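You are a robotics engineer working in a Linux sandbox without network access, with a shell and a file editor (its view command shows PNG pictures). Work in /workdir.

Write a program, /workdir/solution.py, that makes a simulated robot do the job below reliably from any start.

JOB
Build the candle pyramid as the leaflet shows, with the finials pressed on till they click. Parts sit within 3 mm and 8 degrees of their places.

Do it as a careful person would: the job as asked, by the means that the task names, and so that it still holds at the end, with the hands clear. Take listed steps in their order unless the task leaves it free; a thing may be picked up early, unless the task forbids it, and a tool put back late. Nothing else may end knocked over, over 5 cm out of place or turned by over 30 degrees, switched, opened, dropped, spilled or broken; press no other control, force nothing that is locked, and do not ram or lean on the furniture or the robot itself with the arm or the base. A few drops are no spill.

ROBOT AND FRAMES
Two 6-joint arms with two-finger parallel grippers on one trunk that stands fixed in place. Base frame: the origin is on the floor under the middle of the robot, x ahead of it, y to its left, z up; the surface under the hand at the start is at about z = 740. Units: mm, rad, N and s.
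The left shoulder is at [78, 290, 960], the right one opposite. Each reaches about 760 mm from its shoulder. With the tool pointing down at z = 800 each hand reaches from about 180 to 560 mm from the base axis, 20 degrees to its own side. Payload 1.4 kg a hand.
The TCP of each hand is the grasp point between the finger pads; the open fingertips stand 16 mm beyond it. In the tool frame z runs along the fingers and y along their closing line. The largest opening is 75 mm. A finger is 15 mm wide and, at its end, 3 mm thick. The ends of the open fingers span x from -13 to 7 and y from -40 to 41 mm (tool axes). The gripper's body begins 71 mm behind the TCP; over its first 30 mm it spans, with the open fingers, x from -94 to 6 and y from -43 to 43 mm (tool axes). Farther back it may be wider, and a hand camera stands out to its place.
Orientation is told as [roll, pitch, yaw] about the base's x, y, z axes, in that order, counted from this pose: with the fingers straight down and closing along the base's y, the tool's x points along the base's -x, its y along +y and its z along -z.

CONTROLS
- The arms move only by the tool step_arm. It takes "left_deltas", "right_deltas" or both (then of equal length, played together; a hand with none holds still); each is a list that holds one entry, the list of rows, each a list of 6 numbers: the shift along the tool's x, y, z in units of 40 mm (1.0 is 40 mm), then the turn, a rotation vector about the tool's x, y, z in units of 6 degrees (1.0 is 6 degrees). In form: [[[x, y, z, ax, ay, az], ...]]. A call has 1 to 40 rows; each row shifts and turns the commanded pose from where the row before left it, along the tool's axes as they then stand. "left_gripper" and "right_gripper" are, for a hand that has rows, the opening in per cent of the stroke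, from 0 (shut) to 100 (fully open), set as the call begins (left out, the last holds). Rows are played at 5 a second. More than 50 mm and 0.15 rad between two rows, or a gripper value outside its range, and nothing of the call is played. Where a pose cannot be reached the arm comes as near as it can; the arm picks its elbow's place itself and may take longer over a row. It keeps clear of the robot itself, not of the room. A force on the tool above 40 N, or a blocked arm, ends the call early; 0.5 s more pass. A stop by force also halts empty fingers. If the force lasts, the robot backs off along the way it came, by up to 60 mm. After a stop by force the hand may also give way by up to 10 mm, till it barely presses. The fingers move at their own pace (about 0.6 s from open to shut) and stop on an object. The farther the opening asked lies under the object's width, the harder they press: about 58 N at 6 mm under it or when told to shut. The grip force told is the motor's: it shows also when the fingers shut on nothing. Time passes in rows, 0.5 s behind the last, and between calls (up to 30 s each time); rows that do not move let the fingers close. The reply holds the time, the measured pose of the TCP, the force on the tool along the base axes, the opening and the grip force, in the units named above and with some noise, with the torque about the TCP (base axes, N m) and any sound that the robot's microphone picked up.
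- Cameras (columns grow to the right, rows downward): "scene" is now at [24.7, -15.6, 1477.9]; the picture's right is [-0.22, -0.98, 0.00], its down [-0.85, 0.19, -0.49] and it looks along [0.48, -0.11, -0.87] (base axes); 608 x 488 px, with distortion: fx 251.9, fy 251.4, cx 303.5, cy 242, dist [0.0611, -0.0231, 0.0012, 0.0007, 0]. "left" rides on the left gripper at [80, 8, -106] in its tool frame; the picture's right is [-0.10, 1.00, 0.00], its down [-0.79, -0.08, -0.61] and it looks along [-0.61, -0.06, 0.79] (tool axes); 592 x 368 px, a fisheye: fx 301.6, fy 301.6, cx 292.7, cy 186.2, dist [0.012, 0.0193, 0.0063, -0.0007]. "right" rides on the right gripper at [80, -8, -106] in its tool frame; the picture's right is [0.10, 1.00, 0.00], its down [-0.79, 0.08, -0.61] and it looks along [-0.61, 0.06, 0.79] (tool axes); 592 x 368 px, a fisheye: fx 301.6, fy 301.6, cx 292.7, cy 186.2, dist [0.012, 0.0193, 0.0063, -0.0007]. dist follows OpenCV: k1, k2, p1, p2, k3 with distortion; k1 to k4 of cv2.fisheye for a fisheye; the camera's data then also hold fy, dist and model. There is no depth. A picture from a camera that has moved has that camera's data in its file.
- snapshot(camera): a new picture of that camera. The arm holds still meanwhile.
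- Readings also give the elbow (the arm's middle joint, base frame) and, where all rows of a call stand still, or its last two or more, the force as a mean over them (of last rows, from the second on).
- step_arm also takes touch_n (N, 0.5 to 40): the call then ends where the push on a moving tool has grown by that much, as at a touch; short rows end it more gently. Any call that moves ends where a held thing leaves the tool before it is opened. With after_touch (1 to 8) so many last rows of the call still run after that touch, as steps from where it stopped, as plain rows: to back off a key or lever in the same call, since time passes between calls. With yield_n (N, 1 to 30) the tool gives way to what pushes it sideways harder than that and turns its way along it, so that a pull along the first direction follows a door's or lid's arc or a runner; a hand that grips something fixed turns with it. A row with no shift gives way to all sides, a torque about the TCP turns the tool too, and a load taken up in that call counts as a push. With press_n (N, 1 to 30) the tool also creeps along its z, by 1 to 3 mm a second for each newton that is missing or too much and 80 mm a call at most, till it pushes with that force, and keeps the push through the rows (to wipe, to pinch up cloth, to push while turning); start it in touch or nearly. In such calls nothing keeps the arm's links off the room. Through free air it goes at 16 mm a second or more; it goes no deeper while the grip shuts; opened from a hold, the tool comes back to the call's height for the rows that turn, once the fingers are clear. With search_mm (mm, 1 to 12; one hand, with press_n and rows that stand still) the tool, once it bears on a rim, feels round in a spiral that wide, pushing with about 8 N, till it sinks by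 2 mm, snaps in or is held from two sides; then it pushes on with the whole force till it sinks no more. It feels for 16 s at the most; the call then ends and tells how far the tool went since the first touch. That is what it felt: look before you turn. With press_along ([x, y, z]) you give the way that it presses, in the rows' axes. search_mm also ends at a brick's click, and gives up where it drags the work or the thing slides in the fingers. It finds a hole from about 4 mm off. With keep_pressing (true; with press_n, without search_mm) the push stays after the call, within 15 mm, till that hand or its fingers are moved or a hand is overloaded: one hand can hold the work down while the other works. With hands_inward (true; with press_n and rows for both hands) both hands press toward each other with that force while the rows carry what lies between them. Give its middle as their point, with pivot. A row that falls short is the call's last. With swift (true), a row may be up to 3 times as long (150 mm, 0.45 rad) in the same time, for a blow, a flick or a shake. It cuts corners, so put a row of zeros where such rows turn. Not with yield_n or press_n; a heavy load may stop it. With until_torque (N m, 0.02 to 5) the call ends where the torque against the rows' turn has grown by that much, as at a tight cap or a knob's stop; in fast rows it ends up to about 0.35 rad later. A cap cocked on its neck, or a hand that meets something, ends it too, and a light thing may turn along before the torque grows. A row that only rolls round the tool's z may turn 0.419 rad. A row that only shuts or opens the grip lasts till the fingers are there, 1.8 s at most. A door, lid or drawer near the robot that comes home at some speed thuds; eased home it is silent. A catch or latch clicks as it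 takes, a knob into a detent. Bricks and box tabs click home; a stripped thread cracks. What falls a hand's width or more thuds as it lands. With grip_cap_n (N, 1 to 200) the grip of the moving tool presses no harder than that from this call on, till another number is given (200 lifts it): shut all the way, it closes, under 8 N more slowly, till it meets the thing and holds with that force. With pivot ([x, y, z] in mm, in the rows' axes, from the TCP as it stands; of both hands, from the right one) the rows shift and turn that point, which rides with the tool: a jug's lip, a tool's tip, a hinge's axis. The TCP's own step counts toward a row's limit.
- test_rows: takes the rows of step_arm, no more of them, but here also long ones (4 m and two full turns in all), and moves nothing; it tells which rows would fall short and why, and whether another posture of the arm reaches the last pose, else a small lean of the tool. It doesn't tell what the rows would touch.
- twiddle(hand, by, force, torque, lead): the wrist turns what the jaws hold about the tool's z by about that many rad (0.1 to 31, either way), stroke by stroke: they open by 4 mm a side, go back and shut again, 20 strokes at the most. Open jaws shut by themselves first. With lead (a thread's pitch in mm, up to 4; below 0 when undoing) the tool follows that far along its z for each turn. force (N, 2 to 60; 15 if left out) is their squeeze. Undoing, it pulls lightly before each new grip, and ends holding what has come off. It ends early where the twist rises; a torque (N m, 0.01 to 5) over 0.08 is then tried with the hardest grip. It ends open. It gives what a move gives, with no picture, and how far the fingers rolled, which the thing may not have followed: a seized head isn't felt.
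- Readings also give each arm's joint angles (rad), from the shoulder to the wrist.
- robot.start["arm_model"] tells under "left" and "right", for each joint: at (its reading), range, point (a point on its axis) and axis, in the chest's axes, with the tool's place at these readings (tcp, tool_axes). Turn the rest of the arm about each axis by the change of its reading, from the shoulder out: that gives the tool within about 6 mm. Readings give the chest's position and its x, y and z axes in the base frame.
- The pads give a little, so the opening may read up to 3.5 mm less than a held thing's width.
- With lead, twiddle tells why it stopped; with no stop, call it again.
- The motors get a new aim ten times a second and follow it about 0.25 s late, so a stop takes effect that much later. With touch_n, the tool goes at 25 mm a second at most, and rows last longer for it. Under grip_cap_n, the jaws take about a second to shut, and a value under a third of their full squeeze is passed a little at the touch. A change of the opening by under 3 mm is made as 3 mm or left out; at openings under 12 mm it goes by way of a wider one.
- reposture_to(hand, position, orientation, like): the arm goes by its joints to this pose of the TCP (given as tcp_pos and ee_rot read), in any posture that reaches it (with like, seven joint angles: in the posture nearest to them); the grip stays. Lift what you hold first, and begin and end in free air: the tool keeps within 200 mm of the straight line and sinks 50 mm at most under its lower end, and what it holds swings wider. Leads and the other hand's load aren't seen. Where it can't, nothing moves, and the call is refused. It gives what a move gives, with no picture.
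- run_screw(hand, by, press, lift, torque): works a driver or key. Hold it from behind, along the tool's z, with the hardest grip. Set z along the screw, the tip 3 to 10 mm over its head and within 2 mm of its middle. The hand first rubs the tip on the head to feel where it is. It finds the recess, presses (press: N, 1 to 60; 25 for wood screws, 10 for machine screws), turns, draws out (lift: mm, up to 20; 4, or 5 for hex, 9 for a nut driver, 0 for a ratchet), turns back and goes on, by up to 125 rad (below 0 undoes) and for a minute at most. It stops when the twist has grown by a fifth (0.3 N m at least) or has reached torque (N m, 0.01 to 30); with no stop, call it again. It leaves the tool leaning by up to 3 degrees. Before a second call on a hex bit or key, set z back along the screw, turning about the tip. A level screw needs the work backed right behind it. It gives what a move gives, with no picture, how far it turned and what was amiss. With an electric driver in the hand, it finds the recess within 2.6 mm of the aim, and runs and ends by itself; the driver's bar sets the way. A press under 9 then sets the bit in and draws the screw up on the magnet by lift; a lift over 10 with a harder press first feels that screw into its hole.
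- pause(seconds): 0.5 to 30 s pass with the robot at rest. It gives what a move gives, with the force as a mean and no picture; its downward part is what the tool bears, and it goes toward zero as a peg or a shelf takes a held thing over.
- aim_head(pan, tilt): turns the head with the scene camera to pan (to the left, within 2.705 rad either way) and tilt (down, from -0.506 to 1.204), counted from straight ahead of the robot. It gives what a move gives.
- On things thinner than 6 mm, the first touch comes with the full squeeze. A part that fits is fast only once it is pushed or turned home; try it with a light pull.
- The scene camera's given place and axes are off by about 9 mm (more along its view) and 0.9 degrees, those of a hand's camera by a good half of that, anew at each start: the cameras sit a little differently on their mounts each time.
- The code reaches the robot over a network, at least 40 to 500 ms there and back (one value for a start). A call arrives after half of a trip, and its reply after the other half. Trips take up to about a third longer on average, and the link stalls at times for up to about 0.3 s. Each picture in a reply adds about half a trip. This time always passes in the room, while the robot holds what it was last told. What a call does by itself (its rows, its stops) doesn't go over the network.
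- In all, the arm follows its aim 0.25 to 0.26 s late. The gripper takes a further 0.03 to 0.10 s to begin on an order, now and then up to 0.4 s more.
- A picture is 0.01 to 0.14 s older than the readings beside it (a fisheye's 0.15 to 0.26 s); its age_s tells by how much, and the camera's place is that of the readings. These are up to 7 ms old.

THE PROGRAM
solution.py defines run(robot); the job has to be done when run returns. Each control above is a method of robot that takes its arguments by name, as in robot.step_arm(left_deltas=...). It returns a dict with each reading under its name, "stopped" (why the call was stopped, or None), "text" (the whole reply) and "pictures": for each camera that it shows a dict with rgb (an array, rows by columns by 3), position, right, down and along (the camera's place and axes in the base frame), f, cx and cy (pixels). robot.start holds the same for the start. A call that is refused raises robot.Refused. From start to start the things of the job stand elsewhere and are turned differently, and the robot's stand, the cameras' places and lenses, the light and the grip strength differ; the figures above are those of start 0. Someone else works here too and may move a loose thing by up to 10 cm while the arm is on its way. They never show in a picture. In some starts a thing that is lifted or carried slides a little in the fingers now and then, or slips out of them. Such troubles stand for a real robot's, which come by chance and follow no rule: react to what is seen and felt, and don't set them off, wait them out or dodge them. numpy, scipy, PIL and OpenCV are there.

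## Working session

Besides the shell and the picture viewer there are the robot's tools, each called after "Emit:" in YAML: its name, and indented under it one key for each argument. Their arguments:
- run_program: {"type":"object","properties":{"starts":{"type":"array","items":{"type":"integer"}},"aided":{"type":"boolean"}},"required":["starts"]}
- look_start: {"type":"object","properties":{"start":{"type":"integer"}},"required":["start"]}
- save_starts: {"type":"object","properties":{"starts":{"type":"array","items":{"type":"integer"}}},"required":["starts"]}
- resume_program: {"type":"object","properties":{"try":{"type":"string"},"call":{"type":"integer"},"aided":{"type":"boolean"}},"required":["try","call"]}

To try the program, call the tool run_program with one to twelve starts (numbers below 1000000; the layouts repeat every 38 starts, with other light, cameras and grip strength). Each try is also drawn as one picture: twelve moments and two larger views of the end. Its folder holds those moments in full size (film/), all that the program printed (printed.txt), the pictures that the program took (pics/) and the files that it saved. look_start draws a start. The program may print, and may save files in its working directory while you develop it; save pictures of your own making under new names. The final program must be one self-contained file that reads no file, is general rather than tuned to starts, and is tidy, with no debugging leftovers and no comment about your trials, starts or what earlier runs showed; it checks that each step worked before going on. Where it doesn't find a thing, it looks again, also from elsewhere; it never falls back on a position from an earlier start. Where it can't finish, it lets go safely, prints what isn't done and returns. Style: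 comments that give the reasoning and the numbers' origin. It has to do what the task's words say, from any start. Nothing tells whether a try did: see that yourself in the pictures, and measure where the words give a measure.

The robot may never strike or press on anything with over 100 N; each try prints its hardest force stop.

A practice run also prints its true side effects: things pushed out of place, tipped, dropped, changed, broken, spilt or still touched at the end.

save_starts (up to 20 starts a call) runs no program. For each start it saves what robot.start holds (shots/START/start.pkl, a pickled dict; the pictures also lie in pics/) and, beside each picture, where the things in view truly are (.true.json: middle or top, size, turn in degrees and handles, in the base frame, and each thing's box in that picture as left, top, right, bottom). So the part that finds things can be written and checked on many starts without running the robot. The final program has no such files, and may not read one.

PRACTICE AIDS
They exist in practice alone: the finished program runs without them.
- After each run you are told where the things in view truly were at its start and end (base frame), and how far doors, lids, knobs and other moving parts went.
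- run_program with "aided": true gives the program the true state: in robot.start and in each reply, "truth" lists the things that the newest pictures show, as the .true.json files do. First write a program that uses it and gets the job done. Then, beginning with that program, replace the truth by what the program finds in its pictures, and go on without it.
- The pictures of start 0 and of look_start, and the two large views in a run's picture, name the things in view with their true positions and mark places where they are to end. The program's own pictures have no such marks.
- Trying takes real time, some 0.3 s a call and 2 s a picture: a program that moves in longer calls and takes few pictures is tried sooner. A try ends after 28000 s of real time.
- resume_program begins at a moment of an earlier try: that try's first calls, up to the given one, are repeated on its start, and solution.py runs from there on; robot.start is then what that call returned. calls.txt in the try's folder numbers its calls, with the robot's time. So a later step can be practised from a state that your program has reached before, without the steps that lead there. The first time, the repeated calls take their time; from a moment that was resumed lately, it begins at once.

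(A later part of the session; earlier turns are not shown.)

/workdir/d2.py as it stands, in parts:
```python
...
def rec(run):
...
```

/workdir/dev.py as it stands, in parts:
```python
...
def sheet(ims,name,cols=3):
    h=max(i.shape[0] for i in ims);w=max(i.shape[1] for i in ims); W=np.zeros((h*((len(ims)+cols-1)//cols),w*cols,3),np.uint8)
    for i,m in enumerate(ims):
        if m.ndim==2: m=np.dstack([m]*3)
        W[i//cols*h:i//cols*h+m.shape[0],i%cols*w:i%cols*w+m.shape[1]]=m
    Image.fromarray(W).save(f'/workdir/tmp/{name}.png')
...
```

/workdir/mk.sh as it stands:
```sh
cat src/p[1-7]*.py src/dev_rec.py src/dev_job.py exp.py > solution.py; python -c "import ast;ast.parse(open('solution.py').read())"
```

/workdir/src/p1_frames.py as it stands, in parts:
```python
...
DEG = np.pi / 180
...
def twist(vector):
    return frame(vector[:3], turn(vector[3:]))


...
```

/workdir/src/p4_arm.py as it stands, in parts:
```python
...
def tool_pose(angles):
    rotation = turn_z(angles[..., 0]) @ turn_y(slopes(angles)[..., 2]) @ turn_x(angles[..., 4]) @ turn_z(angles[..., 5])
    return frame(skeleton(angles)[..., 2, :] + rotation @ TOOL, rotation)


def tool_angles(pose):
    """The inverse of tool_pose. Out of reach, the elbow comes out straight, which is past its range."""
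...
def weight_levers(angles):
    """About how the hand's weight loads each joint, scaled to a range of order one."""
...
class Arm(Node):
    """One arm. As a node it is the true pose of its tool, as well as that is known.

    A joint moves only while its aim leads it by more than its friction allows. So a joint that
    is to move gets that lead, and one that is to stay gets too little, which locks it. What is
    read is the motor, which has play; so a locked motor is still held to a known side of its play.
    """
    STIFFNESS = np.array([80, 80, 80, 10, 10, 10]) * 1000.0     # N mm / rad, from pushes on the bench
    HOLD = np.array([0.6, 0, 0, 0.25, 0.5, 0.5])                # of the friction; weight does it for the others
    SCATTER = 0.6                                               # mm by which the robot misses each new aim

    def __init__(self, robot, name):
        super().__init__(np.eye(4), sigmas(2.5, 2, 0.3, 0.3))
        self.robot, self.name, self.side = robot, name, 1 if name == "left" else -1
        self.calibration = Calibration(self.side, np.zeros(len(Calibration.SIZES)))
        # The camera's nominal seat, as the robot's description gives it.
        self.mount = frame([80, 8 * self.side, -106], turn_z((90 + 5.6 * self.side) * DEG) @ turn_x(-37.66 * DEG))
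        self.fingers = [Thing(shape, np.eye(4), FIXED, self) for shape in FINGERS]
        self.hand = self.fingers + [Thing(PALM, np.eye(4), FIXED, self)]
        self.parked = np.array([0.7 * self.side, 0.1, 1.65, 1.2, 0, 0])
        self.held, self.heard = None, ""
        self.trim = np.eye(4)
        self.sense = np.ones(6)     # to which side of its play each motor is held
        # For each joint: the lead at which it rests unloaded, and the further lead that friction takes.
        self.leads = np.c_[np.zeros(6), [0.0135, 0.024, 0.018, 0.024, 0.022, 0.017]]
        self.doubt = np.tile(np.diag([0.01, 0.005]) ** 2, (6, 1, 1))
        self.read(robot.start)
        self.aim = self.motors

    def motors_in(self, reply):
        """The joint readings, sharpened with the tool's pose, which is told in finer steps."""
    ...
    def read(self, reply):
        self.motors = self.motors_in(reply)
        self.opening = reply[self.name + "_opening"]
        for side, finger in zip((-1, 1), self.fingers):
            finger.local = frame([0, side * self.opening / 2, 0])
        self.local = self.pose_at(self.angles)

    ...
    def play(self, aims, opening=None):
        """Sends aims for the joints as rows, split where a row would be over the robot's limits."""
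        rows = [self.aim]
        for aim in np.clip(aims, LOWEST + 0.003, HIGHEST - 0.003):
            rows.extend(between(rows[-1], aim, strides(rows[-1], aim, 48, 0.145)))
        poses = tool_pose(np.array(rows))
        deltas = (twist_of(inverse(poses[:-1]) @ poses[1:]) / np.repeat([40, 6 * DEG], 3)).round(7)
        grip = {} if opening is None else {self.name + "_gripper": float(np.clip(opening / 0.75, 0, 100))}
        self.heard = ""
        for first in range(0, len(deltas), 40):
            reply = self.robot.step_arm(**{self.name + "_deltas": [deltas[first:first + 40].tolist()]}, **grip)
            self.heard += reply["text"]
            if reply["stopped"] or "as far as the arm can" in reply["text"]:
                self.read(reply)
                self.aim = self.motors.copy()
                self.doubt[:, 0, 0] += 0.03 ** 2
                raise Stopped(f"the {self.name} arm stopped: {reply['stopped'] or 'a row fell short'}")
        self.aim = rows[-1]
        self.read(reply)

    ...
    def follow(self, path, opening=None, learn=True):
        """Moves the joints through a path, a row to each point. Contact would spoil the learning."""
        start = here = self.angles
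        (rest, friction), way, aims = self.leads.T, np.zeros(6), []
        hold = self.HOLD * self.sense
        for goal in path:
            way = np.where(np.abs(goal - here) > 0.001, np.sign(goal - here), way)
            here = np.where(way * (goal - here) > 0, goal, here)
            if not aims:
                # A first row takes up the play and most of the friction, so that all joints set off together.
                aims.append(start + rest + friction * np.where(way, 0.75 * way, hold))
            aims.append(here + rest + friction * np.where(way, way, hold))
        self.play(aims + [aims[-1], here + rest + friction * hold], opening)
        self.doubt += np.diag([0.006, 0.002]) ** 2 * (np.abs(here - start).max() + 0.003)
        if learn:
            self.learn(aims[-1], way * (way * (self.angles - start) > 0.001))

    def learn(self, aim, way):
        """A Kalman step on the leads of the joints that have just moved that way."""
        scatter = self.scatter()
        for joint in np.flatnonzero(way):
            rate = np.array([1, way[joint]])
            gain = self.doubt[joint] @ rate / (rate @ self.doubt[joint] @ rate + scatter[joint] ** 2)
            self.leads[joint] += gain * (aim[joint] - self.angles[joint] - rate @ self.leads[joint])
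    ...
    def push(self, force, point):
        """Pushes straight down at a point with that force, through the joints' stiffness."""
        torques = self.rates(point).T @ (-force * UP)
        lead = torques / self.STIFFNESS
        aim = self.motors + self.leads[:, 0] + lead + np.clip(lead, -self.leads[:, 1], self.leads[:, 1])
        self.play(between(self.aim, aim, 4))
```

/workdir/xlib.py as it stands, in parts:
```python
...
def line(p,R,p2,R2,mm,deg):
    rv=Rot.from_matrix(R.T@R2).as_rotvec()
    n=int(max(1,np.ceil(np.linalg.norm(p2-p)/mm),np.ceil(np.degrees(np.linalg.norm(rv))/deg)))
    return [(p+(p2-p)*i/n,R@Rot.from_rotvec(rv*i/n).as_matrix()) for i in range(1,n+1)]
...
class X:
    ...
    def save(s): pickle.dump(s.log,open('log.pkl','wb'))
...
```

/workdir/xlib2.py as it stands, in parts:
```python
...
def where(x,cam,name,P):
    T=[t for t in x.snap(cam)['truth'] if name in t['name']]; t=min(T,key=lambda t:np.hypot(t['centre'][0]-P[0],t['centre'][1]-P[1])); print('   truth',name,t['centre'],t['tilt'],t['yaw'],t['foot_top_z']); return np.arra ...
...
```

```bash
cd /workdir && cat src/p7_hands.py src/dev_job.py src/dev_rec.py; echo ------; cat exp.py; echo ------; cat exp_job.py; echo -----; cat t9.py; echo ----; cat mock2.py; echo -----; cat d2.py
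```

```text
# ---------------------------------------------------------------- handling

# A held part's slack in the tool's axes. The pads leave it least along and about their own plane.
GRIPPED = np.array([1.0, 0.3, 1.0, 0.5 * DEG, 1.5 * DEG, 0.5 * DEG])
SEATED = sigmas(0.3, 0.3, 0.15, 0.3)


class Seat(Thing):
    """A place for a part. Its mouths are the heights over it at which the part has to find a hole or a pin."""

    def __init__(self, shape, parent, local, mouths=(), within=0.5):
        super().__init__(shape, local, FIXED, parent)
        self.mouths, self.within, self.part = mouths, within, None


class Handler(Bench):
    """Looks at parts, picks them up and puts them into their seats."""

    def other(self, arm):
        return self.arms[arm is self.arms[0]]

    def relief(self, without=()):
        return Relief([thing for thing in self.things if thing not in without and thing.parent not in self.arms], self.clutter)

    def travel(self, arm, goal, opening=None, stops=()):
        """Goes up, across and down to a set of joint angles."""
        up, across, down = over_the_top(arm, goal, self.relief())
        if distance_between(arm, np.r_[up, across, down], self.other(arm)) < 25:
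            raise Trouble("the arms are in each other's way")
        if len(up) > 1:
            arm.follow(up[1:])
        arm.drop_trim()
        arm.sweep(down[0], opening)
        if len(down) > 1:
            arm.settle(arm.pose_at(down[0]), arm.place, 2.0)
            arm.follow(down[1:])
        self.check_hold(arm)

    def park(self, arm):
        if np.abs(arm.angles - arm.parked).max() > 0.1:
            self.travel(arm, arm.parked)

    def check_hold(self, arm):
        if arm.held and arm.opening < arm.grip_width - 3:
            name, arm.held = arm.held.shape.name, None
            self.things = [thing for thing in self.things if thing.parent is not arm]
            raise Trouble(f"the {name} has left the fingers")

    def look(self, arms, subjects):
        """Measures the subjects, and the large things near them, in a new picture of each of the arms.

        It gives the quality of each subject in each picture, or nan where it is hidden.
        """
        views = [View(self.picture(arm.name), arm.mount, FIXED, arm) for arm in arms]
        self.check_hold(arms[0])
        near = sorted((thing for thing in self.things if thing.shape in LARGE and thing not in subjects),
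                      key=lambda thing: np.linalg.norm(thing.middle - subjects[0].middle))
        pairs = []
        for arm, view in zip(arms, views):
            view.screen_with(arm.hand + self.other(arm).hand + [Thing(WRIST, self.other(arm).pose, FIXED)])
            shown = [thing for thing in near[:3] if visible(view, thing, self.things) > 0.3][:2]
            pairs += [(view, thing) for thing in shown + [part for part in subjects if visible(view, part, self.things) > 0.15]]
        for doubt in (1, 3):
            # A part may have slid in the fingers or on the bench, so a poor fit gets a wider search.
            for thing in subjects:
                thing.slack *= doubt
            fits = dict(zip(pairs, measure(pairs, self.things)))
            for thing in subjects:
                thing.slack /= doubt
            qualities = np.array([[fits[view, thing].quality if (view, thing) in fits and fits[view, thing].count >= Fit.FEWEST
                                   else np.nan for view in views] for thing in subjects])
            if not (qualities < GOOD).any():
                break
        seen(self, views, fits, subjects)  #DEV
        for arm in arms:
            arm.keep_trim()
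        return qualities

    def see(self, arms, subjects):
        for thing, qualities in zip(subjects, self.look(arms, subjects)):
            if not (qualities > GOOD).any():
                raise Trouble(f"the {thing.shape.name} is not where it was expected")

    def pick(self, arm, part, tool, opening, width):
        """Grips the part with the tool at that pose, as it is relative to the part."""
        offset, place = shifted(tool, -part.middle), part.pose
        self.travel(arm, arm.angles_at(shifted(tool, HOVER * UP)), opening)
        for _ in range(2):
            self.see([arm], [part])
            swing = wrapped(bearing(part.pose[:3, 2]) - bearing(place[:3, 2])) * (tilt_of(place) > 1)
            tool = frame(part.middle, turn_z(swing)) @ offset
            if arm.place[2] - tool[2, 3] > HOVER / 2:
                arm.settle(shifted(tool, HOVER * UP), arm.place, 2.0)
                arm.glide(shifted(tool, 0.5 * UP))
            arm.settle(tool, arm.place, 1.2)
        note("   at grasp", arm.place - tool[:3, 3])  #DEV
        arm.grip(0)
        note("   opening", arm.opening, width, twist_of(inverse(arm.pose) @ part.pose)[:3])  #DEV
        if not width - 5.5 < arm.opening < width + 2:
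            raise Trouble(f"the fingers shut to {arm.opening:.0f} mm on the {part.shape.name}")
        # Shutting, the pads have brought the part's axis into their middle plane.
        local = inverse(arm.pose) @ part.pose
        crossing = local[:3, 3] + local[:3, 2] * (local[:3, 2] @ (9 * UP - local[:3, 3]))
        local = frame(crossing * [1, 0, 1], turn_between(local[:3, 2], unit(local[:3, 2] * [1, 0, 1]))) @ shifted(local, -crossing)
        part.hang(arm, arm.pose @ local, GRIPPED)
        arm.held, arm.grip_width = part, arm.opening

    def lift(self, arm):
        arm.glide(shifted(arm.pose, 30 * UP), 6.0, learn=False)
        self.see([arm], [arm.held])

    def observe(self, worker, seat, point):
        """Brings the other hand to where it best sees what the worker's own camera cannot: how far off the point is."""
        arm, relief = self.other(worker), self.relief()
        angles = viewpoints(arm, point)
        angles = angles[relief.gaps(arm_points(arm, angles), below=22.0) >= 20]
        eyes = moved(arm.pose_at(angles), arm.mount[None, :3, 3])[:, 0]
        own = unit(point - moved(worker.pose, arm.mount[:3, 3]))
        merits = np.linalg.norm(np.cross(unit(point - eyes), own), axis=1) / (np.linalg.norm(point - eyes, axis=1) + 100)
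        blocking = [thing for thing in self.things if thing not in (worker.held, seat.parent)]
        blocking += worker.hand + [Thing(WRIST, worker.pose, FIXED)]
        near = [moved(thing.pose, thing.shape.skin) for thing in (worker.held, seat.parent)]
        near = [points[np.argsort(np.linalg.norm(points - point, axis=1))[:len(points) // 2:len(points) // 40]] for points in near]
        checked = np.zeros(len(merits), bool)
        while len(merits) and merits.max() > 0:
            best = merits.argmax()
            if checked[best]:
                way = np.vstack(over_the_top(arm, angles[best], relief))
                if distance_between(arm, way, worker) > 45:
                    note("   observer", eyes[best] - point, merits[best] * 300, len(merits), checked.sum())  #DEV
                    self.travel(arm, angles[best], 75)
                    return [worker, arm]
                merits[best] = 0
            elif distance_between(arm, angles[best], worker) > 45:
                same = np.linalg.norm(eyes - eyes[best], axis=1) < 1
                merits[same] *= (unhidden(near[0], eyes[best], blocking + [seat.parent])
                                 * (0.2 + unhidden(near[1], eyes[best], blocking + [worker.held])) / 1.2)
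                checked |= same
            else:
                merits[best] = 0
        return [worker]

    def place(self, arm, seat, spin):
        """Puts the held part into the seat, turned by the spin about its axis, and keeps hold of it."""
        part = arm.held

        def tool(height):
            return shifted(seat.pose @ spin @ inverse(part.local), height * UP)

        def height():
            return part.place[2] - seat.place[2]

        self.travel(arm, arm.angles_at(tool(max(seat.mouths, default=0) + 22)))
        if not seat.mouths:
            self.see([arm], [part])
            arm.settle(tool(20), part.place, 1.5)
            arm.glide(tool(-2), 5.0, learn=False)
            return
        arms, subjects = self.observe(arm, seat, seat.place + (seat.mouths[0] + 5) * UP), [seat.parent, part]
        self.see(arms, subjects)
        for mouth, floor in zip(seat.mouths, [mouth + 8 for mouth in seat.mouths[1:]] + [0]):
            for attempt in range(4):
                arm.settle(tool(max(height(), mouth + 4)), part.place, 1.5)
                arm.glide(tool(mouth + 4), 6.0)
                for _ in range(5):
                    self.see(arms, subjects)
                    # The last of the way is left to the shoulder alone, since one joint cannot stray from its arc.
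                    fall = arm.rates(part.place)[:, 1]
                    drift = fall * [1, 1, 0] / -fall[2]
                    errors = twist_of(inverse(seat.pose @ spin) @ shifted(part.pose, drift * (height() - mouth)))
                    note("   miss", errors[:2], "h", height() - mouth, errors[3:] / DEG)  #DEV
                    if np.hypot(*errors[:2]) < seat.within and 1 < height() - mouth < 6 and np.linalg.norm(errors[3:]) < 1.2 * DEG:
                        break
                    arm.settle(shifted(tool(mouth + 3), -3 * drift), part.place, 0.6 * seat.within)
                arm.follow(between(arm.angles, arm.angles + np.eye(6)[1] * (height() - mouth + 3) / -fall[2], 3), learn=False)
                note("   dropped", height() - mouth, (part.place - seat.place)[:2])  #DEV
                arm.glide(tool(floor - 3), 4.0, learn=False)
                note("   glided", height(), (part.place - seat.place)[:2], sounds(arm.heard))  #DEV
                self.see(arms, subjects)
                note("   seen", height(), (part.place - seat.place)[:2])  #DEV
                if height() < max(floor + 2, mouth - 3):
                    break
                arm.glide(shifted(arm.pose, (mouth + 6 - height()) * UP), 4.0, learn=False)
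            else:
                raise Trouble(f"the {part.shape.name} does not go in")

    def release(self, arm, parent):
        part, arm.held = arm.held, None
        part.hang(parent, part.pose, STANDING)
        arm.grip(arm.opening + 2 + RELEASE_ROOM)
        arm.glide(shifted(arm.pose, 30 * UP), 6.0)


import io, os
LOG=open('log.txt','w'); CLOCK=[None]; SEEN=[0]
def note(*a): print('%4d'%(CLOCK[0].n if CLOCK[0] else 0),*['%.2f'%x if isinstance(x,(float,np.floating)) else x for x in a],file=LOG,flush=True)
def sounds(t): return [l for l in t.split('\n') if any(w in l.lower() for w in('sound','click','thud','slid','slip','heard'))]
def seen(b,views,fits,subjects):
    SEEN[0]+=1; ims=[]
    for v in views:
        F=[f for (w,t),f in fits.items() if w is v]; c=v.project(subjects[-1].place*.6+subjects[-1].middle*.4); R=110 if subjects[-1].shape.radius<30 else 170
        im=cv2.resize((np.clip((v.rgb/255.)**.75*1.15,0,1)*255).astype(np.uint8),None,fx=3,fy=3,interpolation=cv2.INTER_CUBIC)
        for f in F:
            W=getattr(f,'weights',None)
            if W is None or len(W)!=len(f.pixels): W=np.zeros(len(f.pixels))
            for p,w in zip(f.pixels,W): cv2.circle(im,tuple(int(x) for x in((p+.5)*3-.5)*16),22,(0,255,255) if w>.4 else (255,0,255),-1,cv2.LINE_AA,4)
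        c=np.clip(c,R,v.size-R).astype(int); im=im[3*(c[1]-R):3*(c[1]+R),3*(c[0]-R):3*(c[0]+R)][::-1,::-1,::-1]
        ims.append(cv2.resize(im,(600,600),interpolation=cv2.INTER_AREA))
    cv2.imwrite('look%03d.jpg'%SEEN[0],np.hstack(ims))
    note('  look',SEEN[0],' | '.join(' '.join('%s%d'%(t.shape.name[:2],f.quality*100) for (w,t),f in fits.items() if w is v) for v in views),
         'arm',twist_of(inverse(views[0].parent.pose_at(views[0].parent.angles))@views[0].parent.local)[:3].round(1))
class Pick(pickle.Pickler):
    def persistent_id(s,o):
        if isinstance(o,Recorder): return ('robot',)
        if isinstance(o,Shape): return ('shape',ALL_SHAPES.index(o))
        if isinstance(o,type) and globals().get(o.__name__) is o and o.__module__==Shape.__module__: return ('class',o.__name__)
class Unpick(pickle.Unpickler):
    def persistent_load(s,p): return CLOCK[0] if p[0]=='robot' else ALL_SHAPES[p[1]] if p[0]=='shape' else globals()[p[1]]
ALL_SHAPES=[BASE,TURNTABLE,CROWN,WHEEL,PILLAR,CANDLE,TREE,FINIAL,SHAFT,WIDE_RACK,LONG_RACK,LEAFLET,SLEEVE,*FINGERS,PALM,WRIST]
def checkpoint(b,label=''):
    v,b.views=b.views,[]
    with open('state%d.pkl'%CLOCK[0].n,'wb') as f: Pick(f).dump(b)
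    b.views=v; note('CHECKPOINT',label,'t=%.0f'%CLOCK[0].time,'cpu=%.0f'%time.process_time())
def begin(robot,cls):
    CLOCK[0]=r=Recorder(robot)
    if robot.start['time_s']>1:
        f=open('/workdir/tmp/resume.txt').read().strip(); r.n=int(f.split('state')[-1][:-4]); b=Unpick(open(f,'rb')).load(); b.__class__=cls; return b
    return cls(r)
import pickle, time, sys, traceback
np.set_printoptions(precision=2, suppress=True, linewidth=200)
class Recorder:
    def __init__(s, robot):
        s.robot, s.start, s.Refused, s.f, s.n, s.time = robot, robot.start, robot.Refused, open('rec.pkl', 'wb'), 0, 0
        s.truth = robot.start.get('truth'); s.keep('start', {}, robot.start)
    def keep(s, name, k, r):
        for p in r.get('pictures', {}).values(): p['number'] = s.n
        s.time = r.get('time_s', s.time); s.truth = r.get('truth') or s.truth
        r = dict(r); r['pictures'] = {c: {a: b for a, b in p.items() if a != 'rgb'} for c, p in r.get('pictures', {}).items()}
        pickle.dump((name, k, r), s.f); s.f.flush()
    def __getattr__(s, name):
        if name.startswith('__'): raise AttributeError(name)
        def call(**k):
            r = getattr(s.robot, name)(**k); s.n += 1; s.keep(name, k, r); return r
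        return call
------
def run(robot):
    b=begin(robot,Handler)
    try:
        if not b.things: b.survey(); checkpoint(b)
        note(np.percentile(b.errors,[50,90,100]),[(a.calibration.play*1000,a.calibration.root,twist_of(a.calibration.seat)[:3]) for a in b.arms])
        base=b.one(BASE); rng=np.random.default_rng(0)
        for a,off,h,l in ((b.arms[1],[-20,-20,70],.6,.6),(b.arms[0],[40,20,70],-.9,.8)):
            G=frame(base.place+off,attitude(h,l)); q=a.angles_at(G); b.travel(a,q); b.look([a],[base]); note(q,a.scatter()*1000)
            for k in range(7):
                g=shifted(G,rng.normal(size=3)*1.5); a.settle(g,a.place,.3); b.look([a],[base])
            note(a.leads.T*1000); b.park(a)
    except Exception: traceback.print_exc(file=LOG); LOG.flush()
------
def direct(b,shape,seat):
    best=None
    for p in b.all(shape):
        if p.parent is None:
            r=b.relief([p]); A=Holds(b.arms,shape,p.pose,r,True); c=A.costs+Holds(b.arms,shape,seat.pose,r,False).least
            if best is None or c.min()<best[0]: best=c.min(),p,A,np.unravel_index(c.argmin(),c.shape)
    c,p,A,i=best; arm=b.arms[i[0]]; note('PICK',shape.name,p.place,arm.name,c,A.tools[i[1:]][:3,2])
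    b.pick(arm,p,A.tools[i[1:]],A.openings[i[1:]],GRASPS[shape].widths[i[1]]); b.lift(arm)
    S=SPINS[::9] if GRASPS[shape].keyed else SPINS; c=pose_costs(arm,seat.pose@S@inverse(p.local),b.relief(),arm.opening+9); note('PLACE',c.min())
    b.place(arm,seat,S[c.argmin()]); b.release(arm,seat.parent); b.look(b.arms,[seat.parent,p]); note('RESULT',twist_of(inverse(seat.pose)@p.pose)[:3],tilt_of(p.pose)/DEG); p.slack=SEATED.copy()
    b.park(b.other(arm)); b.park(arm); checkpoint(b); return p
def run(robot):
    b=begin(robot,Handler)
    try:
        if not b.things: b.survey(); checkpoint(b)
        base=b.one(BASE); t=b.one(TURNTABLE)
        if not t.parent: direct(b,TURNTABLE,Seat(TURNTABLE,base,frame(UP*23.2),[7.8]))
        for h in sorted(TREE_HOLES,key=lambda h:-moved(t.pose,h)[0])[:2]: direct(b,TREE,Seat(TREE,t,frame(h-7.4*UP),[7.2]))
    except Exception: traceback.print_exc(file=LOG); LOG.flush()
-----
from d2 import *
np.set_printoptions(precision=1,suppress=True,linewidth=250,formatter={'float':lambda x:'%5.1f'%x})
d,L=rec(sys.argv[1]); h=sys.argv[2]; lo,hi=int(sys.argv[3]),int(sys.argv[4])
class R: start=L[0][2]
a=Arm(R,h); P=tool_pose(a.motors); m=a.motors
for i,(n,k,r) in enumerate(L[1:],1):
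    A=[]
    for row in k.get(h+'_deltas',[[]])[0]: P=P@twist(np.array(row)*np.repeat([40,6*DEG],3)); A.append(tool_angles(P))
    if h+'_tcp_pos' not in r: continue
    m2=a.motors_in(r)
    if lo<=i<=hi and n!='snapshot': print(i,n[:4],'%2d'%len(A),'moved',(m2-m)*1000,*(['lead',(A[-2]-m2)*1000,'lock',(A[-1]-m2)*1000] if len(A)>1 else []))
    m=m2
----
"""Runs solution.py's job on a saved survey with a friction-band arm and no vision. usage: mock2.py N"""
import os; os.environ['OMP_NUM_THREADS']='1'; os.environ['OPENBLAS_NUM_THREADS']='1'
import sys,pickle
N=sys.argv[1]; os.makedirs(f'/workdir/tmp/m{N}',exist_ok=True); os.chdir(f'/workdir/tmp/m{N}')
exec(compile(open('/workdir/solution.py').read(),'/workdir/solution.py','exec'))
rng=np.random.default_rng(0); B=[None]
class Mock:
    class Refused(Exception): pass
    def __init__(s):
        s.start=pickle.load(open(f'/workdir/shots/{int(N)%38}/start.pkl','rb')); s.t=0
        s.q={h:Arm(s,h).motors for h in('left','right')}; s.P={h:tool_pose(q) for h,q in s.q.items()}; s.o={h:75. for h in s.q}; s.w=18
    def rep(s):
        r=dict(text='click',stopped=None,time_s=s.t,pictures={})
        for h,f in(('left',-1),('right',1)):
            q=s.q[h]; P=tool_pose(q); r[h+'_tcp_pos']=P[:3,3]+[60,-300*f,960]; r[h+'_ee_rot']=Rotation.from_matrix(P[:3,:3]@attitude(0,0)).as_euler('xyz')
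            r[h+'_joint angles']=[f*q[0],q[1],0,q[2],q[3],f*q[4]+np.pi/2,f*q[5]]; r[h+'_opening']=s.o[h]; r[h+'_wrist_force']=[0,0,0]
        return r
    def step_arm(s,**k):
        s.t+=.7; F=np.array([0.0135, 0.024, 0.018, 0.024, 0.022, 0.017])
        for h in s.q:
            e=rng.normal(size=3)*.3
            if h+'_gripper' in k: s.o[h]=k[h+'_gripper']*.75 or s.w-1.5
            for row in k.get(h+'_deltas',[[]])[0]:
                row=np.array(row); assert np.linalg.norm(row[:3])<1.25 and np.linalg.norm(row[3:])<1.43
                s.P[h]=s.P[h]@twist(row*np.repeat([40,6*DEG],3)); a=tool_angles(shifted(s.P[h],e)); s.q[h]=np.clip(s.q[h],a-F,a+F); s.t+=.2
        return s.rep()
    def pause(s,**k): return s.rep()
    aim_head=pause
def survey(b):
    d=pickle.load(open(f'/workdir/tmp/survey_{N}.pkl','rb')); b.clutter=d['clutter']; b.bare=d['bare']; b.errors=[0]; S={s.name:s for s in ALL_SHAPES}
    b.things=[Thing(S[k],p,STANDING) for k,p in d['things']]
    for a,(c,m) in zip(b.arms,d['cal']): a.calibration=Calibration(a.side,c if len(c)==22 else np.r_[c[:10],0,0,0,c[16:]]); a.mount=m; a.drop_trim(); a.sweep(a.parked)
Bench.survey=survey; Handler.look=lambda s,arms,sub,*a,**k:np.full((len(sub),len(arms)),.8); M=Mock(); _pick=Handler.pick
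def pick(s,arm,part,tool,opening,width): M.w=width; _pick(s,arm,part,tool,opening,width)
Handler.pick=pick; checkpoint=lambda b,l='':note('CHECKPOINT',l,'t=%.0f cpu=%.0f'%(M.t,time.process_time()))
if os.path.exists('/workdir/mock_more.py'): exec(open('/workdir/mock_more.py').read())
run(M)
-----
import os; os.environ['OMP_NUM_THREADS']='1'; os.environ['OPENBLAS_NUM_THREADS']='1'
[os.remove(f) for f in ('/workdir/tmp/a.png',) if os.path.exists(f) and not os.environ.get('KEEP')]
import glob,pickle,time,json,sys
import dev as D
from dev import sheet
note=seen=sounds=lambda *a:None
for f in sorted(glob.glob('/workdir/src/p[1-8]*.py')): exec(compile(open(f).read(),f,'exec'))
def overlay(view,fits,zoom=3,size=None,pad=12):
    px=np.vstack([f.pixels for f in fits]+[np.zeros((0,2))])
    if not len(px): px=np.array([[0,0],view.size])
    lo=np.maximum(px.min(0)-pad,0).astype(int); hi=np.minimum(px.max(0)+pad,view.size).astype(int)
    if size: zoom=size/(hi-lo).max()
    im=(np.clip((view.rgb[lo[1]:hi[1],lo[0]:hi[0]]/255.)**.75*1.15,0,1)*255).astype(np.uint8)
    im=cv2.resize(im,None,fx=zoom,fy=zoom,interpolation=cv2.INTER_CUBIC)
    for f in fits:
        W=getattr(f,'weights',None)
        if W is None or len(W)!=len(f.pixels): W=np.zeros(len(f.pixels))
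        for p,w in zip(f.pixels,W):
            cv2.circle(im,tuple(int(v) for v in((p-lo+.5)*zoom-.5)*16),20,(0,255,255) if w>.4 else (255,0,255),-1,cv2.LINE_AA,4)
    if view.fisheye: im=im[::-1,::-1].copy()
    cv2.putText(im,' '.join('%.2f'%f.quality for f in fits),(2,12),0,.45,(255,255,0))
    return im
KIND={'base':BASE,'turntable':TURNTABLE,'crown':CROWN,'wheel':WHEEL,'pillar':PILLAR,'candle':CANDLE,'tree':TREE,'shaft':SHAFT}
def things_of(truth): return [Thing(KIND[t['name'].split()[-1]],frame(t['centre'][:2]+t['foot_top_z'][:1],turn_z(t['yaw']*DEG)),[1,1,.5,.005,.005,.05]) for t in truth if t['tilt']<5 and t['name'].split()[-1] in KIND]
def views_of(run,calf):
    log,cs=D.load(run); cal=pickle.load(open(f'/workdir/tmp/cal_start{calf}.pkl','rb')); out=[]
    for c in cs:
        if c.h=='scene': continue
        D.set_true(c,cal); arm=Node(frame(*D.true_tool(c.h,c.q,cal[c.h])),[3,3,3,.01,.01,.01])
        v=View(log[c.i][2]['pictures'][c.h],inverse(arm.pose)@frame(c.p,c.R),[0]*6,arm); v.truth=c.truth; v.h=c.h; v.open=c.r[c.h+'_opening']
        v.hand=[Thing(s,frame([0,k*v.open/2,0]),[0]*6,arm) for s,k in zip(FINGERS+[PALM],(-1,1,0))]; out.append(v)
    return out
def rec(run):
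    d=glob.glob(f'/workdir/runs/{run}')[0]; f=open(d+'/rec.pkl','rb'); L=[]
    try:
        while 1: L.append(pickle.load(f))
    except (EOFError,pickle.UnpicklingError): pass
    files=sorted(glob.glob(d+'/pics/*.png'),key=lambda f:int(f.split('/')[-1].split('_')[0])); by={c:iter([f for f in files if f.endswith(c+'.png')]) for c in('left','right','scene')}
    for n,k,r in L:
        for c,p in r['pictures'].items(): p['file']=next(by[c],None)
    return d,L
def with_rgb(d,r):
    r=dict(r); r['pictures']={c:dict(p,rgb=cv2.imread(p['file'])[...,::-1].copy()) for c,p in r['pictures'].items()}; return r
class Replay:
    class Refused(Exception): pass
    def __init__(s,run): s.d,s.L=rec(run); s.n=0; s.start=with_rgb(s.d,s.L[0][2]); s.truth=s.start.get('truth'); s.time=0
    def __getattr__(s,name):
        def call(**k):
            if name=='snapshot' and k['camera']=='scene' and s.n>10 and len(s.L)<70: return with_rgb(s.d,s.L[4][2])
            s.n+=1
            while s.L[s.n][0]!=name: s.n+=1
            r=s.L[s.n][2]
            if name=='step_arm' and s.n+1<len(s.L) and s.L[s.n+1][0]=='pause': r=s.L[s.n+1][2]
            return with_rgb(s.d,r)
        return call
SHAPES={s.name:s for s in list(globals().values()) if isinstance(s,Shape)}
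def load_survey(n):
    import mock
    d=pickle.load(open(f'/workdir/tmp/survey_{n}.pkl','rb')); b=globals().get('Builder',Bench)(mock.M(int(n)%38)); b.clutter=d['clutter']; b.bare=d['bare']
    b.things=[Thing(SHAPES[k],p,STANDING) for k,p in d['things']]
    for a,(c,m) in zip(b.arms,d['cal']): a.calibration=Calibration(a.side,c); a.mount=m; a.drop_trim()
    return b
def relief_image(r,k=0):
    h=r.layers[k][100:950,200:1300]; return cv2.applyColorMap(np.uint8(np.clip(np.sqrt(h.clip(0))*17,0,255)),cv2.COLORMAP_TURBO)[::-1,::-1,::-1].copy()
```

```bash
cd /workdir && python t9.py 022_start0 right 46 90; head -30 runs/022_start0/log.txt
```

```text
46 step  9 moved [ -3.3  90.6  96.4 -178.0  -3.6  11.8] lead [-14.3  29.1  17.2 -35.5 -17.4  13.5] lock [  4.5   7.2  -2.4 -16.2  -5.9   3.3]
48 step  5 moved [  0.4   0.3  -1.2   0.8   7.0   0.1] lead [  3.3 -18.7  -3.3  26.1  29.4   5.3] lock [  3.3   3.0  -3.3  -7.2  -4.9   5.3]
49 step  5 moved [ -0.1  -0.3   0.4   3.6  -0.4 -10.8] lead [  3.8 -19.1  -4.9  24.2  -5.4 -19.4] lock [  3.8   2.5  -4.9  -9.2  -5.4   6.7]
50 step  5 moved [ -0.1  -0.4   0.3   4.4   0.5  -0.3] lead [  3.8 -20.1  -4.8  22.1  -6.3   6.0] lock [  3.8   1.6  -4.8 -12.8  -6.3   6.0]
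51 step  5 moved [  0.0  -0.1  -0.1  -2.3  -0.2   6.2] lead [  3.6 -21.3  -4.4 -32.0  -5.6  13.7] lock [  3.6   0.3  -4.4 -11.2  -5.6   5.2]
52 step  5 moved [ -0.1  -0.3   0.3   0.0   0.0  -0.0] lead [  3.8 -22.0  -4.8 -11.6  -5.9   5.5] lock [  3.8  -0.4  -4.8 -11.6  -5.9   5.5]
53 step  5 moved [ -0.2  -0.1  -0.1   0.0   0.0  -0.1] lead [  3.9 -23.3  -4.4 -11.6  -5.9   5.5] lock [  3.9  -1.7  -4.4 -11.6  -5.9   5.5]
54 step  5 moved [  0.2   0.0  -0.1  -0.1   0.2   0.1] lead [  3.5 -24.5  -4.4 -11.5  -6.0   5.4] lock [  3.5  -2.9  -4.4 -11.5  -6.0   5.4]
55 step  5 moved [ -0.0  -0.2  -0.0   0.1  -0.0   0.0] lead [  3.7 -25.5  -4.5 -11.7  -5.8   5.5] lock [  3.7  -3.8  -4.5 -11.7  -5.8   5.5]
56 step  5 moved [  0.0   0.0   0.0   0.0   0.0   0.0] lead [  3.7 -26.7  -4.5 -11.6  -5.8   5.5] lock [  3.7  -5.1  -4.5 -11.6  -5.8   5.5]
57 step  5 moved [ -0.1  -0.0   0.1   0.1   0.0  -0.0] lead [  3.8 -27.9  -4.6 -11.7  -5.8   5.5] lock [  3.8  -6.2  -4.6 -11.7  -5.8   5.5]
58 step  5 moved [  0.0   0.0   0.0   0.0   0.0   0.0] lead [  3.7 -29.1  -4.5 -11.6  -5.8   5.5] lock [  3.7  -7.5  -4.5 -11.6  -5.8   5.5]
59 step  5 moved [  0.0   0.0   0.0   0.0   0.0   0.0] lead [  3.7 -30.3  -4.5 -11.6  -5.8   5.5] lock [  3.7  -8.7  -4.5 -11.6  -5.8   5.5]
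60 step  5 moved [  0.5  -0.4   0.1   0.2  -0.1   0.2] lead [  3.1 -31.1  -4.6 -11.8  -5.7   5.3] lock [  3.1  -9.5  -4.6 -11.8  -5.7   5.3]
61 step  5 moved [ -0.0   0.0  -0.0   0.0  -0.3  -9.0] lead [  3.7 -32.4  -4.5 -11.6  -5.5 -15.2] lock [  3.7 -10.8  -4.5 -11.6  -5.5  10.1]
63 step  5 moved [ -0.2   0.9  -0.2  -0.2  -0.2  -0.1] lead [  3.9 -18.4  -4.3 -11.4  -5.6   8.0] lock [  3.9   3.3  -4.3 -11.4  -5.6   8.0]
64 step  5 moved [  0.1   0.0  -0.1  -0.1  -0.0   0.0] lead [  3.5 -18.3  -4.4 -11.5  -5.8   7.9] lock [  3.5   3.4  -4.4 -11.5  -5.8   7.9]
65 step  5 moved [  0.2  -0.2   0.1   0.1  -0.0   0.1] lead [  3.5 -19.2  -4.6 -11.7  -5.8   7.9] lock [  3.5   2.5  -4.6 -11.7  -5.8   7.9]
66 step  5 moved [ -0.3  -0.0  -0.0  -0.0   0.3  -0.1] lead [  4.0 -20.5  -4.5 -11.6  30.0   8.0] lock [  4.0   1.2  -4.5 -11.6  -4.9   8.0]
67 step  5 moved [  0.2  -0.0   0.1   0.1  -0.3   0.0] lead [  3.5 -21.6  -4.6 -11.7  -5.6   7.9] lock [  3.5   0.0  -4.6 -11.7  -5.6   7.9]
68 step  5 moved [  0.0  -0.2   0.2  -0.1   0.0  -0.0] lead [  3.7 -22.7  -4.7 -11.5  -5.8   8.0] lock [  3.7  -1.0  -4.7 -11.5  -5.8   8.0]
69 step  5 moved [  0.0   0.0   0.0   0.0   0.0   0.0] lead [  3.7 -24.0  -4.5 -11.6  -5.8   8.0] lock [  3.7  -2.4  -4.5 -11.6  -5.8   8.0]
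70 step  5 moved [  0.0   0.0   0.0   0.0   0.0   0.0] lead [  3.7 -25.2  -4.5 -11.6  -5.8   8.0] lock [  3.7  -3.6  -4.5 -11.6  -5.8   8.0]
71 step  5 moved [ -0.0  -0.1  -0.1  -0.1   0.2   0.0] lead [  3.7 -26.4  -4.3 -11.5  -6.1   8.0] lock [  3.7  -4.7  -4.3 -11.5  -6.1   8.0]
72 step  5 moved [ -0.0  -0.2  -0.0   0.1  -0.0   0.0] lead [  3.7 -27.3  -4.5 -11.7  -5.8   8.0] lock [  3.7  -5.6  -4.5 -11.7  -5.8   8.0]
73 step  5 moved [  0.1   0.0  -0.1  -0.1  -0.0   0.0] lead [  3.5 -28.5  -4.4 -11.5  -5.8   7.9] lock [  3.5  -6.9  -4.4 -11.5  -5.8   7.9]
74 step  5 moved [  0.0   0.0   0.0   0.0   0.0   0.0] lead [  3.7 -29.7  -4.5 -11.6  -5.8   8.0] lock [  3.7  -8.0  -4.5 -11.6  -5.8   8.0]
75 step  5 moved [ -0.0  -0.2  -0.0   0.1  -0.0   0.0] lead [  3.7 -30.7  -4.5 -11.7  -5.8   8.0] lock [  3.7  -9.0  -4.5 -11.7  -5.8   8.0]
76 step  5 moved [  0.1  -0.1  -0.1   0.0  -0.0   0.0] lead [  3.5 -31.8  -4.4 -11.6  -5.8   7.9] lock [  3.5 -10.1  -4.4 -11.6  -5.8   7.9]
78 step  5 moved [ -0.1   1.2  -0.3 -10.4  -3.0  -0.3] lead [  3.7   8.3  -4.2 -37.3 -22.0   8.3] lock [  3.7   8.3  -4.2 -16.6 -10.4   8.3]
79 step  5 moved [ -0.0   0.4   0.1 -11.1  -2.3   0.2] lead [  3.7   9.2  -4.6 -29.5 -24.1   7.8] lock [  3.7   9.2  -4.6  -8.3 -12.2   7.8]
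80 step  5 moved [ -0.1   0.1   0.1   2.2   0.5  12.0] lead [  3.8   9.5  -4.6  26.0 -11.3  13.6] lock [  3.8   9.5  -4.6  -8.7 -11.3   5.5]
81 step  5 moved [  0.0   0.0   0.0   0.0   0.0   0.0] lead [  3.7   9.6  -4.5  28.0 -10.8   6.1] lock [  3.7   9.6  -4.5  -7.8 -10.8   6.1]
82 step  5 moved [  0.0   0.0   0.0   0.0   0.0   0.0] lead [  3.7   9.6  -4.5  29.2 -10.8   6.1] lock [  3.7   9.6  -4.5  -6.6 -10.8   6.1]
83 step  5 moved [  0.0   0.0   0.0   0.0   0.0   0.0] lead [  3.7   9.6  -4.5  30.4 -10.8   6.1] lock [  3.7   9.6  -4.5  -5.4 -10.8   6.1]
84 step  5 moved [  0.0   0.1  -0.1   4.6  -0.0  -0.3] lead [  3.7   9.5  -4.4  27.0 -10.8   6.4] lock [  3.7   9.5  -4.4  -8.8 -10.8   6.4]
86 step  5 moved [ -0.2  -0.7   0.1  18.4  -0.0  -4.7] lead [  3.9 -17.2  -4.6  30.0 -10.8 -24.0] lock [  3.9   4.4  -4.6  -6.2 -10.8  -0.5]
87 step  5 moved [  0.4  -0.3  -0.3  10.0  -0.0  -4.8] lead [  3.3 -18.1  -4.2  21.2 -10.8 -22.0] lock [  3.3   3.6  -4.2 -15.6 -10.8   4.0]
88 step  5 moved [  0.0   0.1  -0.2  -7.1  -0.3  -0.1] lead [  3.7 -19.3  -4.3 -30.9  26.6   3.8] lock [  3.7   2.4  -4.3  -9.2  -9.4   3.8]
89 step  5 moved [ -0.2  -0.2   0.2   4.8   0.7   0.1] lead [  3.8 -20.2  -4.7  22.5  27.1   3.6] lock [  3.8   1.4  -4.7 -13.4  -8.9   3.6]
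90 step  5 moved [ -0.0   0.4  -0.5  -1.1  -0.5   0.0] lead [  3.7 -21.9  -4.0 -34.4 -10.3   3.7] lock [  3.7  -0.2  -4.0 -13.0 -10.3   3.7]
  43 CHECKPOINT  t=98 cpu=22
  43 [ 3.82  7.02 10.71] [(array([3.3 , 0.  , 0.  , 0.8 , 1.69, 0.4 ]), array([ 58.5 , 300.62, 960.59]), array([-0.99,  0.37, -2.46])), (array([3.3 , 0.  , 0.  , 0.9 , 1.53, 1.48]), array([  62.43, -300.29,  960.9 ]), array([ 0.31, -0.22, -1.82]))]
  45    settle 1 [ 1.26 -0.11 -1.23] [-0.2  -0.11  0.22]
  47   look 1 va75 ba63 arm [-1.8  0.9  0.8]
  47 [ 0.41  0.87  1.33  0.32 -0.11 -0.1 ] [1.92 2.97 4.73 3.08 1.65 1.8 ]
  61    settle 13 [0.75 0.12 2.49] [-0.66  0.28 -0.43]
  62   look 2 va75 ba65 arm [ 0.8 -0.2  0.4]
  76    settle 13 [0.72 0.15 2.86] [-0.86  0.19  0.02]
  77   look 3 va75 ba63 arm [ 0.2 -0.1 -0. ]
  84    settle 7 [0.35 0.2  0.74] [-0.04 -0.23 -0.38]
  85   look 4 va74 ba65 arm [-0.5 -0.1 -0.8]
  99    settle 13 [0.39 0.28 2.29] [-0.83  0.59  0.02]
 100   look 5 va76 ba64 arm [ 0.7 -0.2  0.5]
 112    settle 12 [ 0.19 -0.01  1.25] [-0.43  1.02 -0.07]
 113   look 6 va75 ba65 arm [-0.1 -0.2  0.1]
 127    settle 13 [0.41 0.28 2.05] [-0.46  0.62 -0.66]
 128   look 7 va75 ba64 arm [-0.1  0.5  0.2]
 142    settle 13 [0.35 0.05 1.5 ] [ 0.13  0.21 -0.43]
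 143   look 8 va75 ba64 arm [-0.2 -0.2 -0.5]
 143 [[ 0.22  9.55 -4.5  -8.26  1.02 -1.2 ]
 [11.27 21.65 20.7  27.99 23.17 16.52]]
 148    settle 2 [-1.06  0.2   0.79] [-0.27  0.09  0.29]
 150   look 9 cr81 ba65 arm [-1.7 -1.9 -1. ]
 150 [-0.46  1.25  0.68  0.45  0.33  0.33] [ 1.83  5.47 10.61  5.72  1.66  1.7 ]
 164    settle 13 [ 0.63 -0.24  0.44] [0.23 0.71 0.19]
 165   look 10 cr82 ba64 arm [-0.5 -0.2 -0.1]
 179    settle 13 [ 0.57 -0.48  2.93] [0.54 0.17 0.12]
 180   look 11 cr77 ba61 arm [1.3 0.1 0.7]
 194    settle 13 [ 0.34  0.14 -0.29] [1.32 1.85 0.05]
 195   look 12 cr78 ba67 arm [-0.4  0.2 -0.5]
```

```bash
cd /workdir && ls -d runs/*/rec.pkl | sed 's/runs.//;s/.rec.pkl//' | tr '\n' ' '; cat > t10.py <<'E'
from d2 import *
out=[]
for f in sorted(glob.glob('/workdir/runs/*/rec.pkl')):
    run=f.split('/')[-2]; d,L=rec(run)
    for hi,h in enumerate(('left','right')):
        class R: start=L[0][2]
        a=Arm(R,h); P=tool_pose(a.motors); m=a.motors
        for i,(n,k,r) in enumerate(L[1:],1):
            A=[]
            for row in k.get(h+'_deltas',[[]])[0]: P=P@twist(np.array(row)*np.repeat([40,6*DEG],3)); A.append(tool_angles(P))
            if h+'_tcp_pos' not in r: continue
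            if r.get('stopped') or 'as far as' in r['text']: break
            m2=a.motors_in(r)
            if len(A)>2:
                A=np.array(A)
                for j in range(6):
                    w=np.sign(m2[j]-m[j])
                    if abs(m2[j]-m[j])>0.008:
                        ext=(w*A[:,j]).max()*w
                        out.append((int(run[:3]),int(run.split('start')[1]),hi,j,w,abs(m2[j]-m[j]),ext-m2[j],weight_levers(m2)[j],*m2))
            m=m2
out=np.array(out); np.save('/workdir/tmp/leads.npy',out); print(len(out))
ims=[]
for j in (1,2,3):
    im=np.full((500,500,3),255,np.uint8); o=out[(out[:,3]==j)]
    lo,hi=o[:,7].min(),o[:,7].max(); print(j,lo,hi)
    for y in range(-50,51,10): cv2.line(im,(0,250-y*5),(500,250-y*5),(200,200,200) if y else (0,0,0))
    for r in o: cv2.circle(im,(int(10+480*(r[7]-lo)/(hi-lo)),int(250-r[6]*5000)),2,(255,0,0) if r[5]>.1 else (0,0,255),-1)
    ims.append(im)
sheet(ims,'a',3)
E
python t10.py
```

```text
017_start0 017_start1 017_start2 017_start3 018_start11 018_start13 018_start16 018_start18 018_start22 018_start25 018_start28 018_start31 018_start35 018_start5 018_start7 019_start0 019_start10 020_start10 021_start0 022_start0 2576
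1 -0.3682474711069481 0.6506180145148304
2 -0.15068136451769798 0.42749036419273856
3 -0.12979988615350052 0.7016692956673918
```

View /workdir/tmp/a.png

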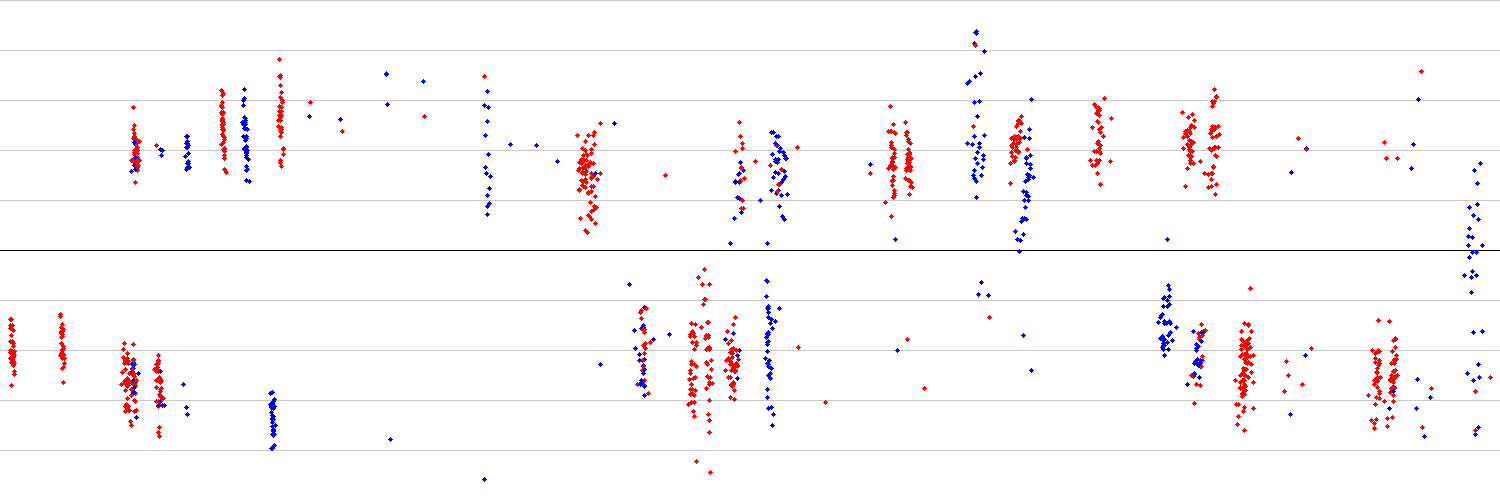

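```bash
cd /workdir && python - <<'E'
import re
p='src/p4_arm.py'; s=open(p).read()
s=s.replace('''    SCATTER = 0.6  ''','''    LOADED = np.array([0, 0.88, 0.7, 0.3, 0, 0])                # how friction grows with the weight's lever
    SCATTER = 0.6  ''')
s=s.replace("[0.0135, 0.024, 0.018, 0.024, 0.022, 0.017]]","[0.0135, 0.026, 0.019, 0.022, 0.022, 0.017]]")
s=s.replace("np.diag([0.01, 0.005]) ** 2","np.diag([0.005, 0.005]) ** 2")
s=s.replace('''        (rest, friction), way, aims = self.leads.T, np.zeros(6), []
        hold = self.HOLD * self.sense
        for goal in path:
            way = np.where(np.abs(goal - here) > 0.001, np.sign(goal - here), way)
            here = np.where(way * (goal - here) > 0, goal, here)
''','''        rest, hold, way, aims = self.leads[:, 0], self.HOLD * self.sense, np.zeros(6), []
        for goal in path:
            way = np.where(np.abs(goal - here) > 0.001, np.sign(goal - here), way)
            here = np.where(way * (goal - here) > 0, goal, here)
            friction = self.leads[:, 1] * self.loading(here)
''')
s=s.replace('''        self.doubt += np.diag([0.006, 0.002]) ** 2 * (np.abs(here - start).max() + 0.003)
        if learn:
            self.learn(aims[-1], way * (way * (self.angles - start) > 0.001))

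    def learn(self, aim, way):
        """A Kalman step on the leads of the joints that have just moved that way."""
        scatter = self.scatter()
        for joint in np.flatnonzero(way):
            rate = np.array([1, way[joint]])
''','''        self.doubt += np.diag([0.002, 0.003]) ** 2 * (np.abs(here - start).max() + 0.03)
        if learn:
            self.learn(aims[-1], way * self.loading(here))

    def loading(self, angles):
        return 1 + self.LOADED * weight_levers(angles)

    def learn(self, aim, way):
        """A Kalman step on the leads of the joints that have just been sent that way."""
        scatter = self.scatter()
        for joint in np.flatnonzero(way):
            rate = np.array([1, way[joint]])
''')
s=s.replace('''        aim = self.motors + self.leads[:, 0] + lead + np.clip(lead, -self.leads[:, 1], self.leads[:, 1])
''','''        friction = self.leads[:, 1] * self.loading(self.angles)
        aim = self.motors + self.leads[:, 0] + lead + np.clip(lead, -friction, friction)
''')
open(p,'w').write(s)
E
bash mk.sh
```

```text
(no output)
```

Emit:
run_program:
  starts: [0]
  aided: true

```text
start 0: the program ran to its end; ended at 277 s after 138 calls; force stops 0; side effects: none; picture: runs/023_start0/film.png
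truly, at the start (base frame, mm): pyramid base middle [585.0, -49.0, 755.0], turned -89.0 degrees; maple turntable middle [421.0, -306.0, 753.0], turned -14.0 degrees; cherry crown middle [585.0, -240.0, 752.0], turned -90.0 degrees; fan shaft middle [358.0, -184.0, 825.0], turned -90.0 degrees; vane wheel middle [608.0, 164.0, 763.0], turned -79.0 degrees; maple pillar middle [388.0, 221.0, 822.0], turned -85.0 degrees; turned tree middle [413.0, 6.0, 767.0], turned -91.0 degrees; red candle middle [334.0, 217.0, 780.0], turned -85.0 degrees; maple pillar middle [392.0, 174.0, 822.0], turned -85.0 degrees; turned tree middle [462.0, 83.0, 767.0], turned -58.0 degrees; red candle middle [338.0, 169.0, 780.0], turned -85.0 degrees; maple pillar middle [396.0, 126.0, 822.0], turned -85.0 degrees; turned tree middle [314.0, -151.0, 767.0], turned 135.0 degrees; red candle middle [342.0, 121.0, 780.0], turned -85.0 degrees; maple pillar middle [400.0, 78.0, 822.0], turned -85.0 degrees; turned tree middle [473.0, -200.0, 767.0], turned 84.0 degrees
truly, at the end (base frame, mm): pyramid base middle [585.0, -49.0, 755.0], turned -89.0 degrees; maple turntable middle [421.0, -306.0, 753.0], turned -14.0 degrees; cherry crown middle [585.0, -240.0, 752.0], turned -90.0 degrees; fan shaft middle [358.0, -184.0, 825.0], turned -90.0 degrees; vane wheel middle [608.0, 164.0, 763.0], turned -79.0 degrees; maple pillar middle [388.0, 221.0, 822.0], turned -85.0 degrees; turned tree middle [413.0, 6.0, 767.0], turned -91.0 degrees; red candle middle [334.0, 217.0, 780.0], turned -85.0 degrees; maple pillar middle [392.0, 174.0, 822.0], turned -85.0 degrees; turned tree middle [462.0, 83.0, 767.0], turned -58.0 degrees; red candle middle [338.0, 169.0, 780.0], turned -85.0 degrees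; maple pillar middle [396.0, 126.0, 822.0], turned -85.0 degrees; turned tree middle [314.0, -151.0, 767.0], turned 135.0 degrees; red candle middle [342.0, 121.0, 780.0], turned -85.0 degrees; maple pillar middle [400.0, 78.0, 822.0], turned -85.0 degrees; turned tree middle [473.0, -200.0, 767.0], turned 84.0 degrees
```

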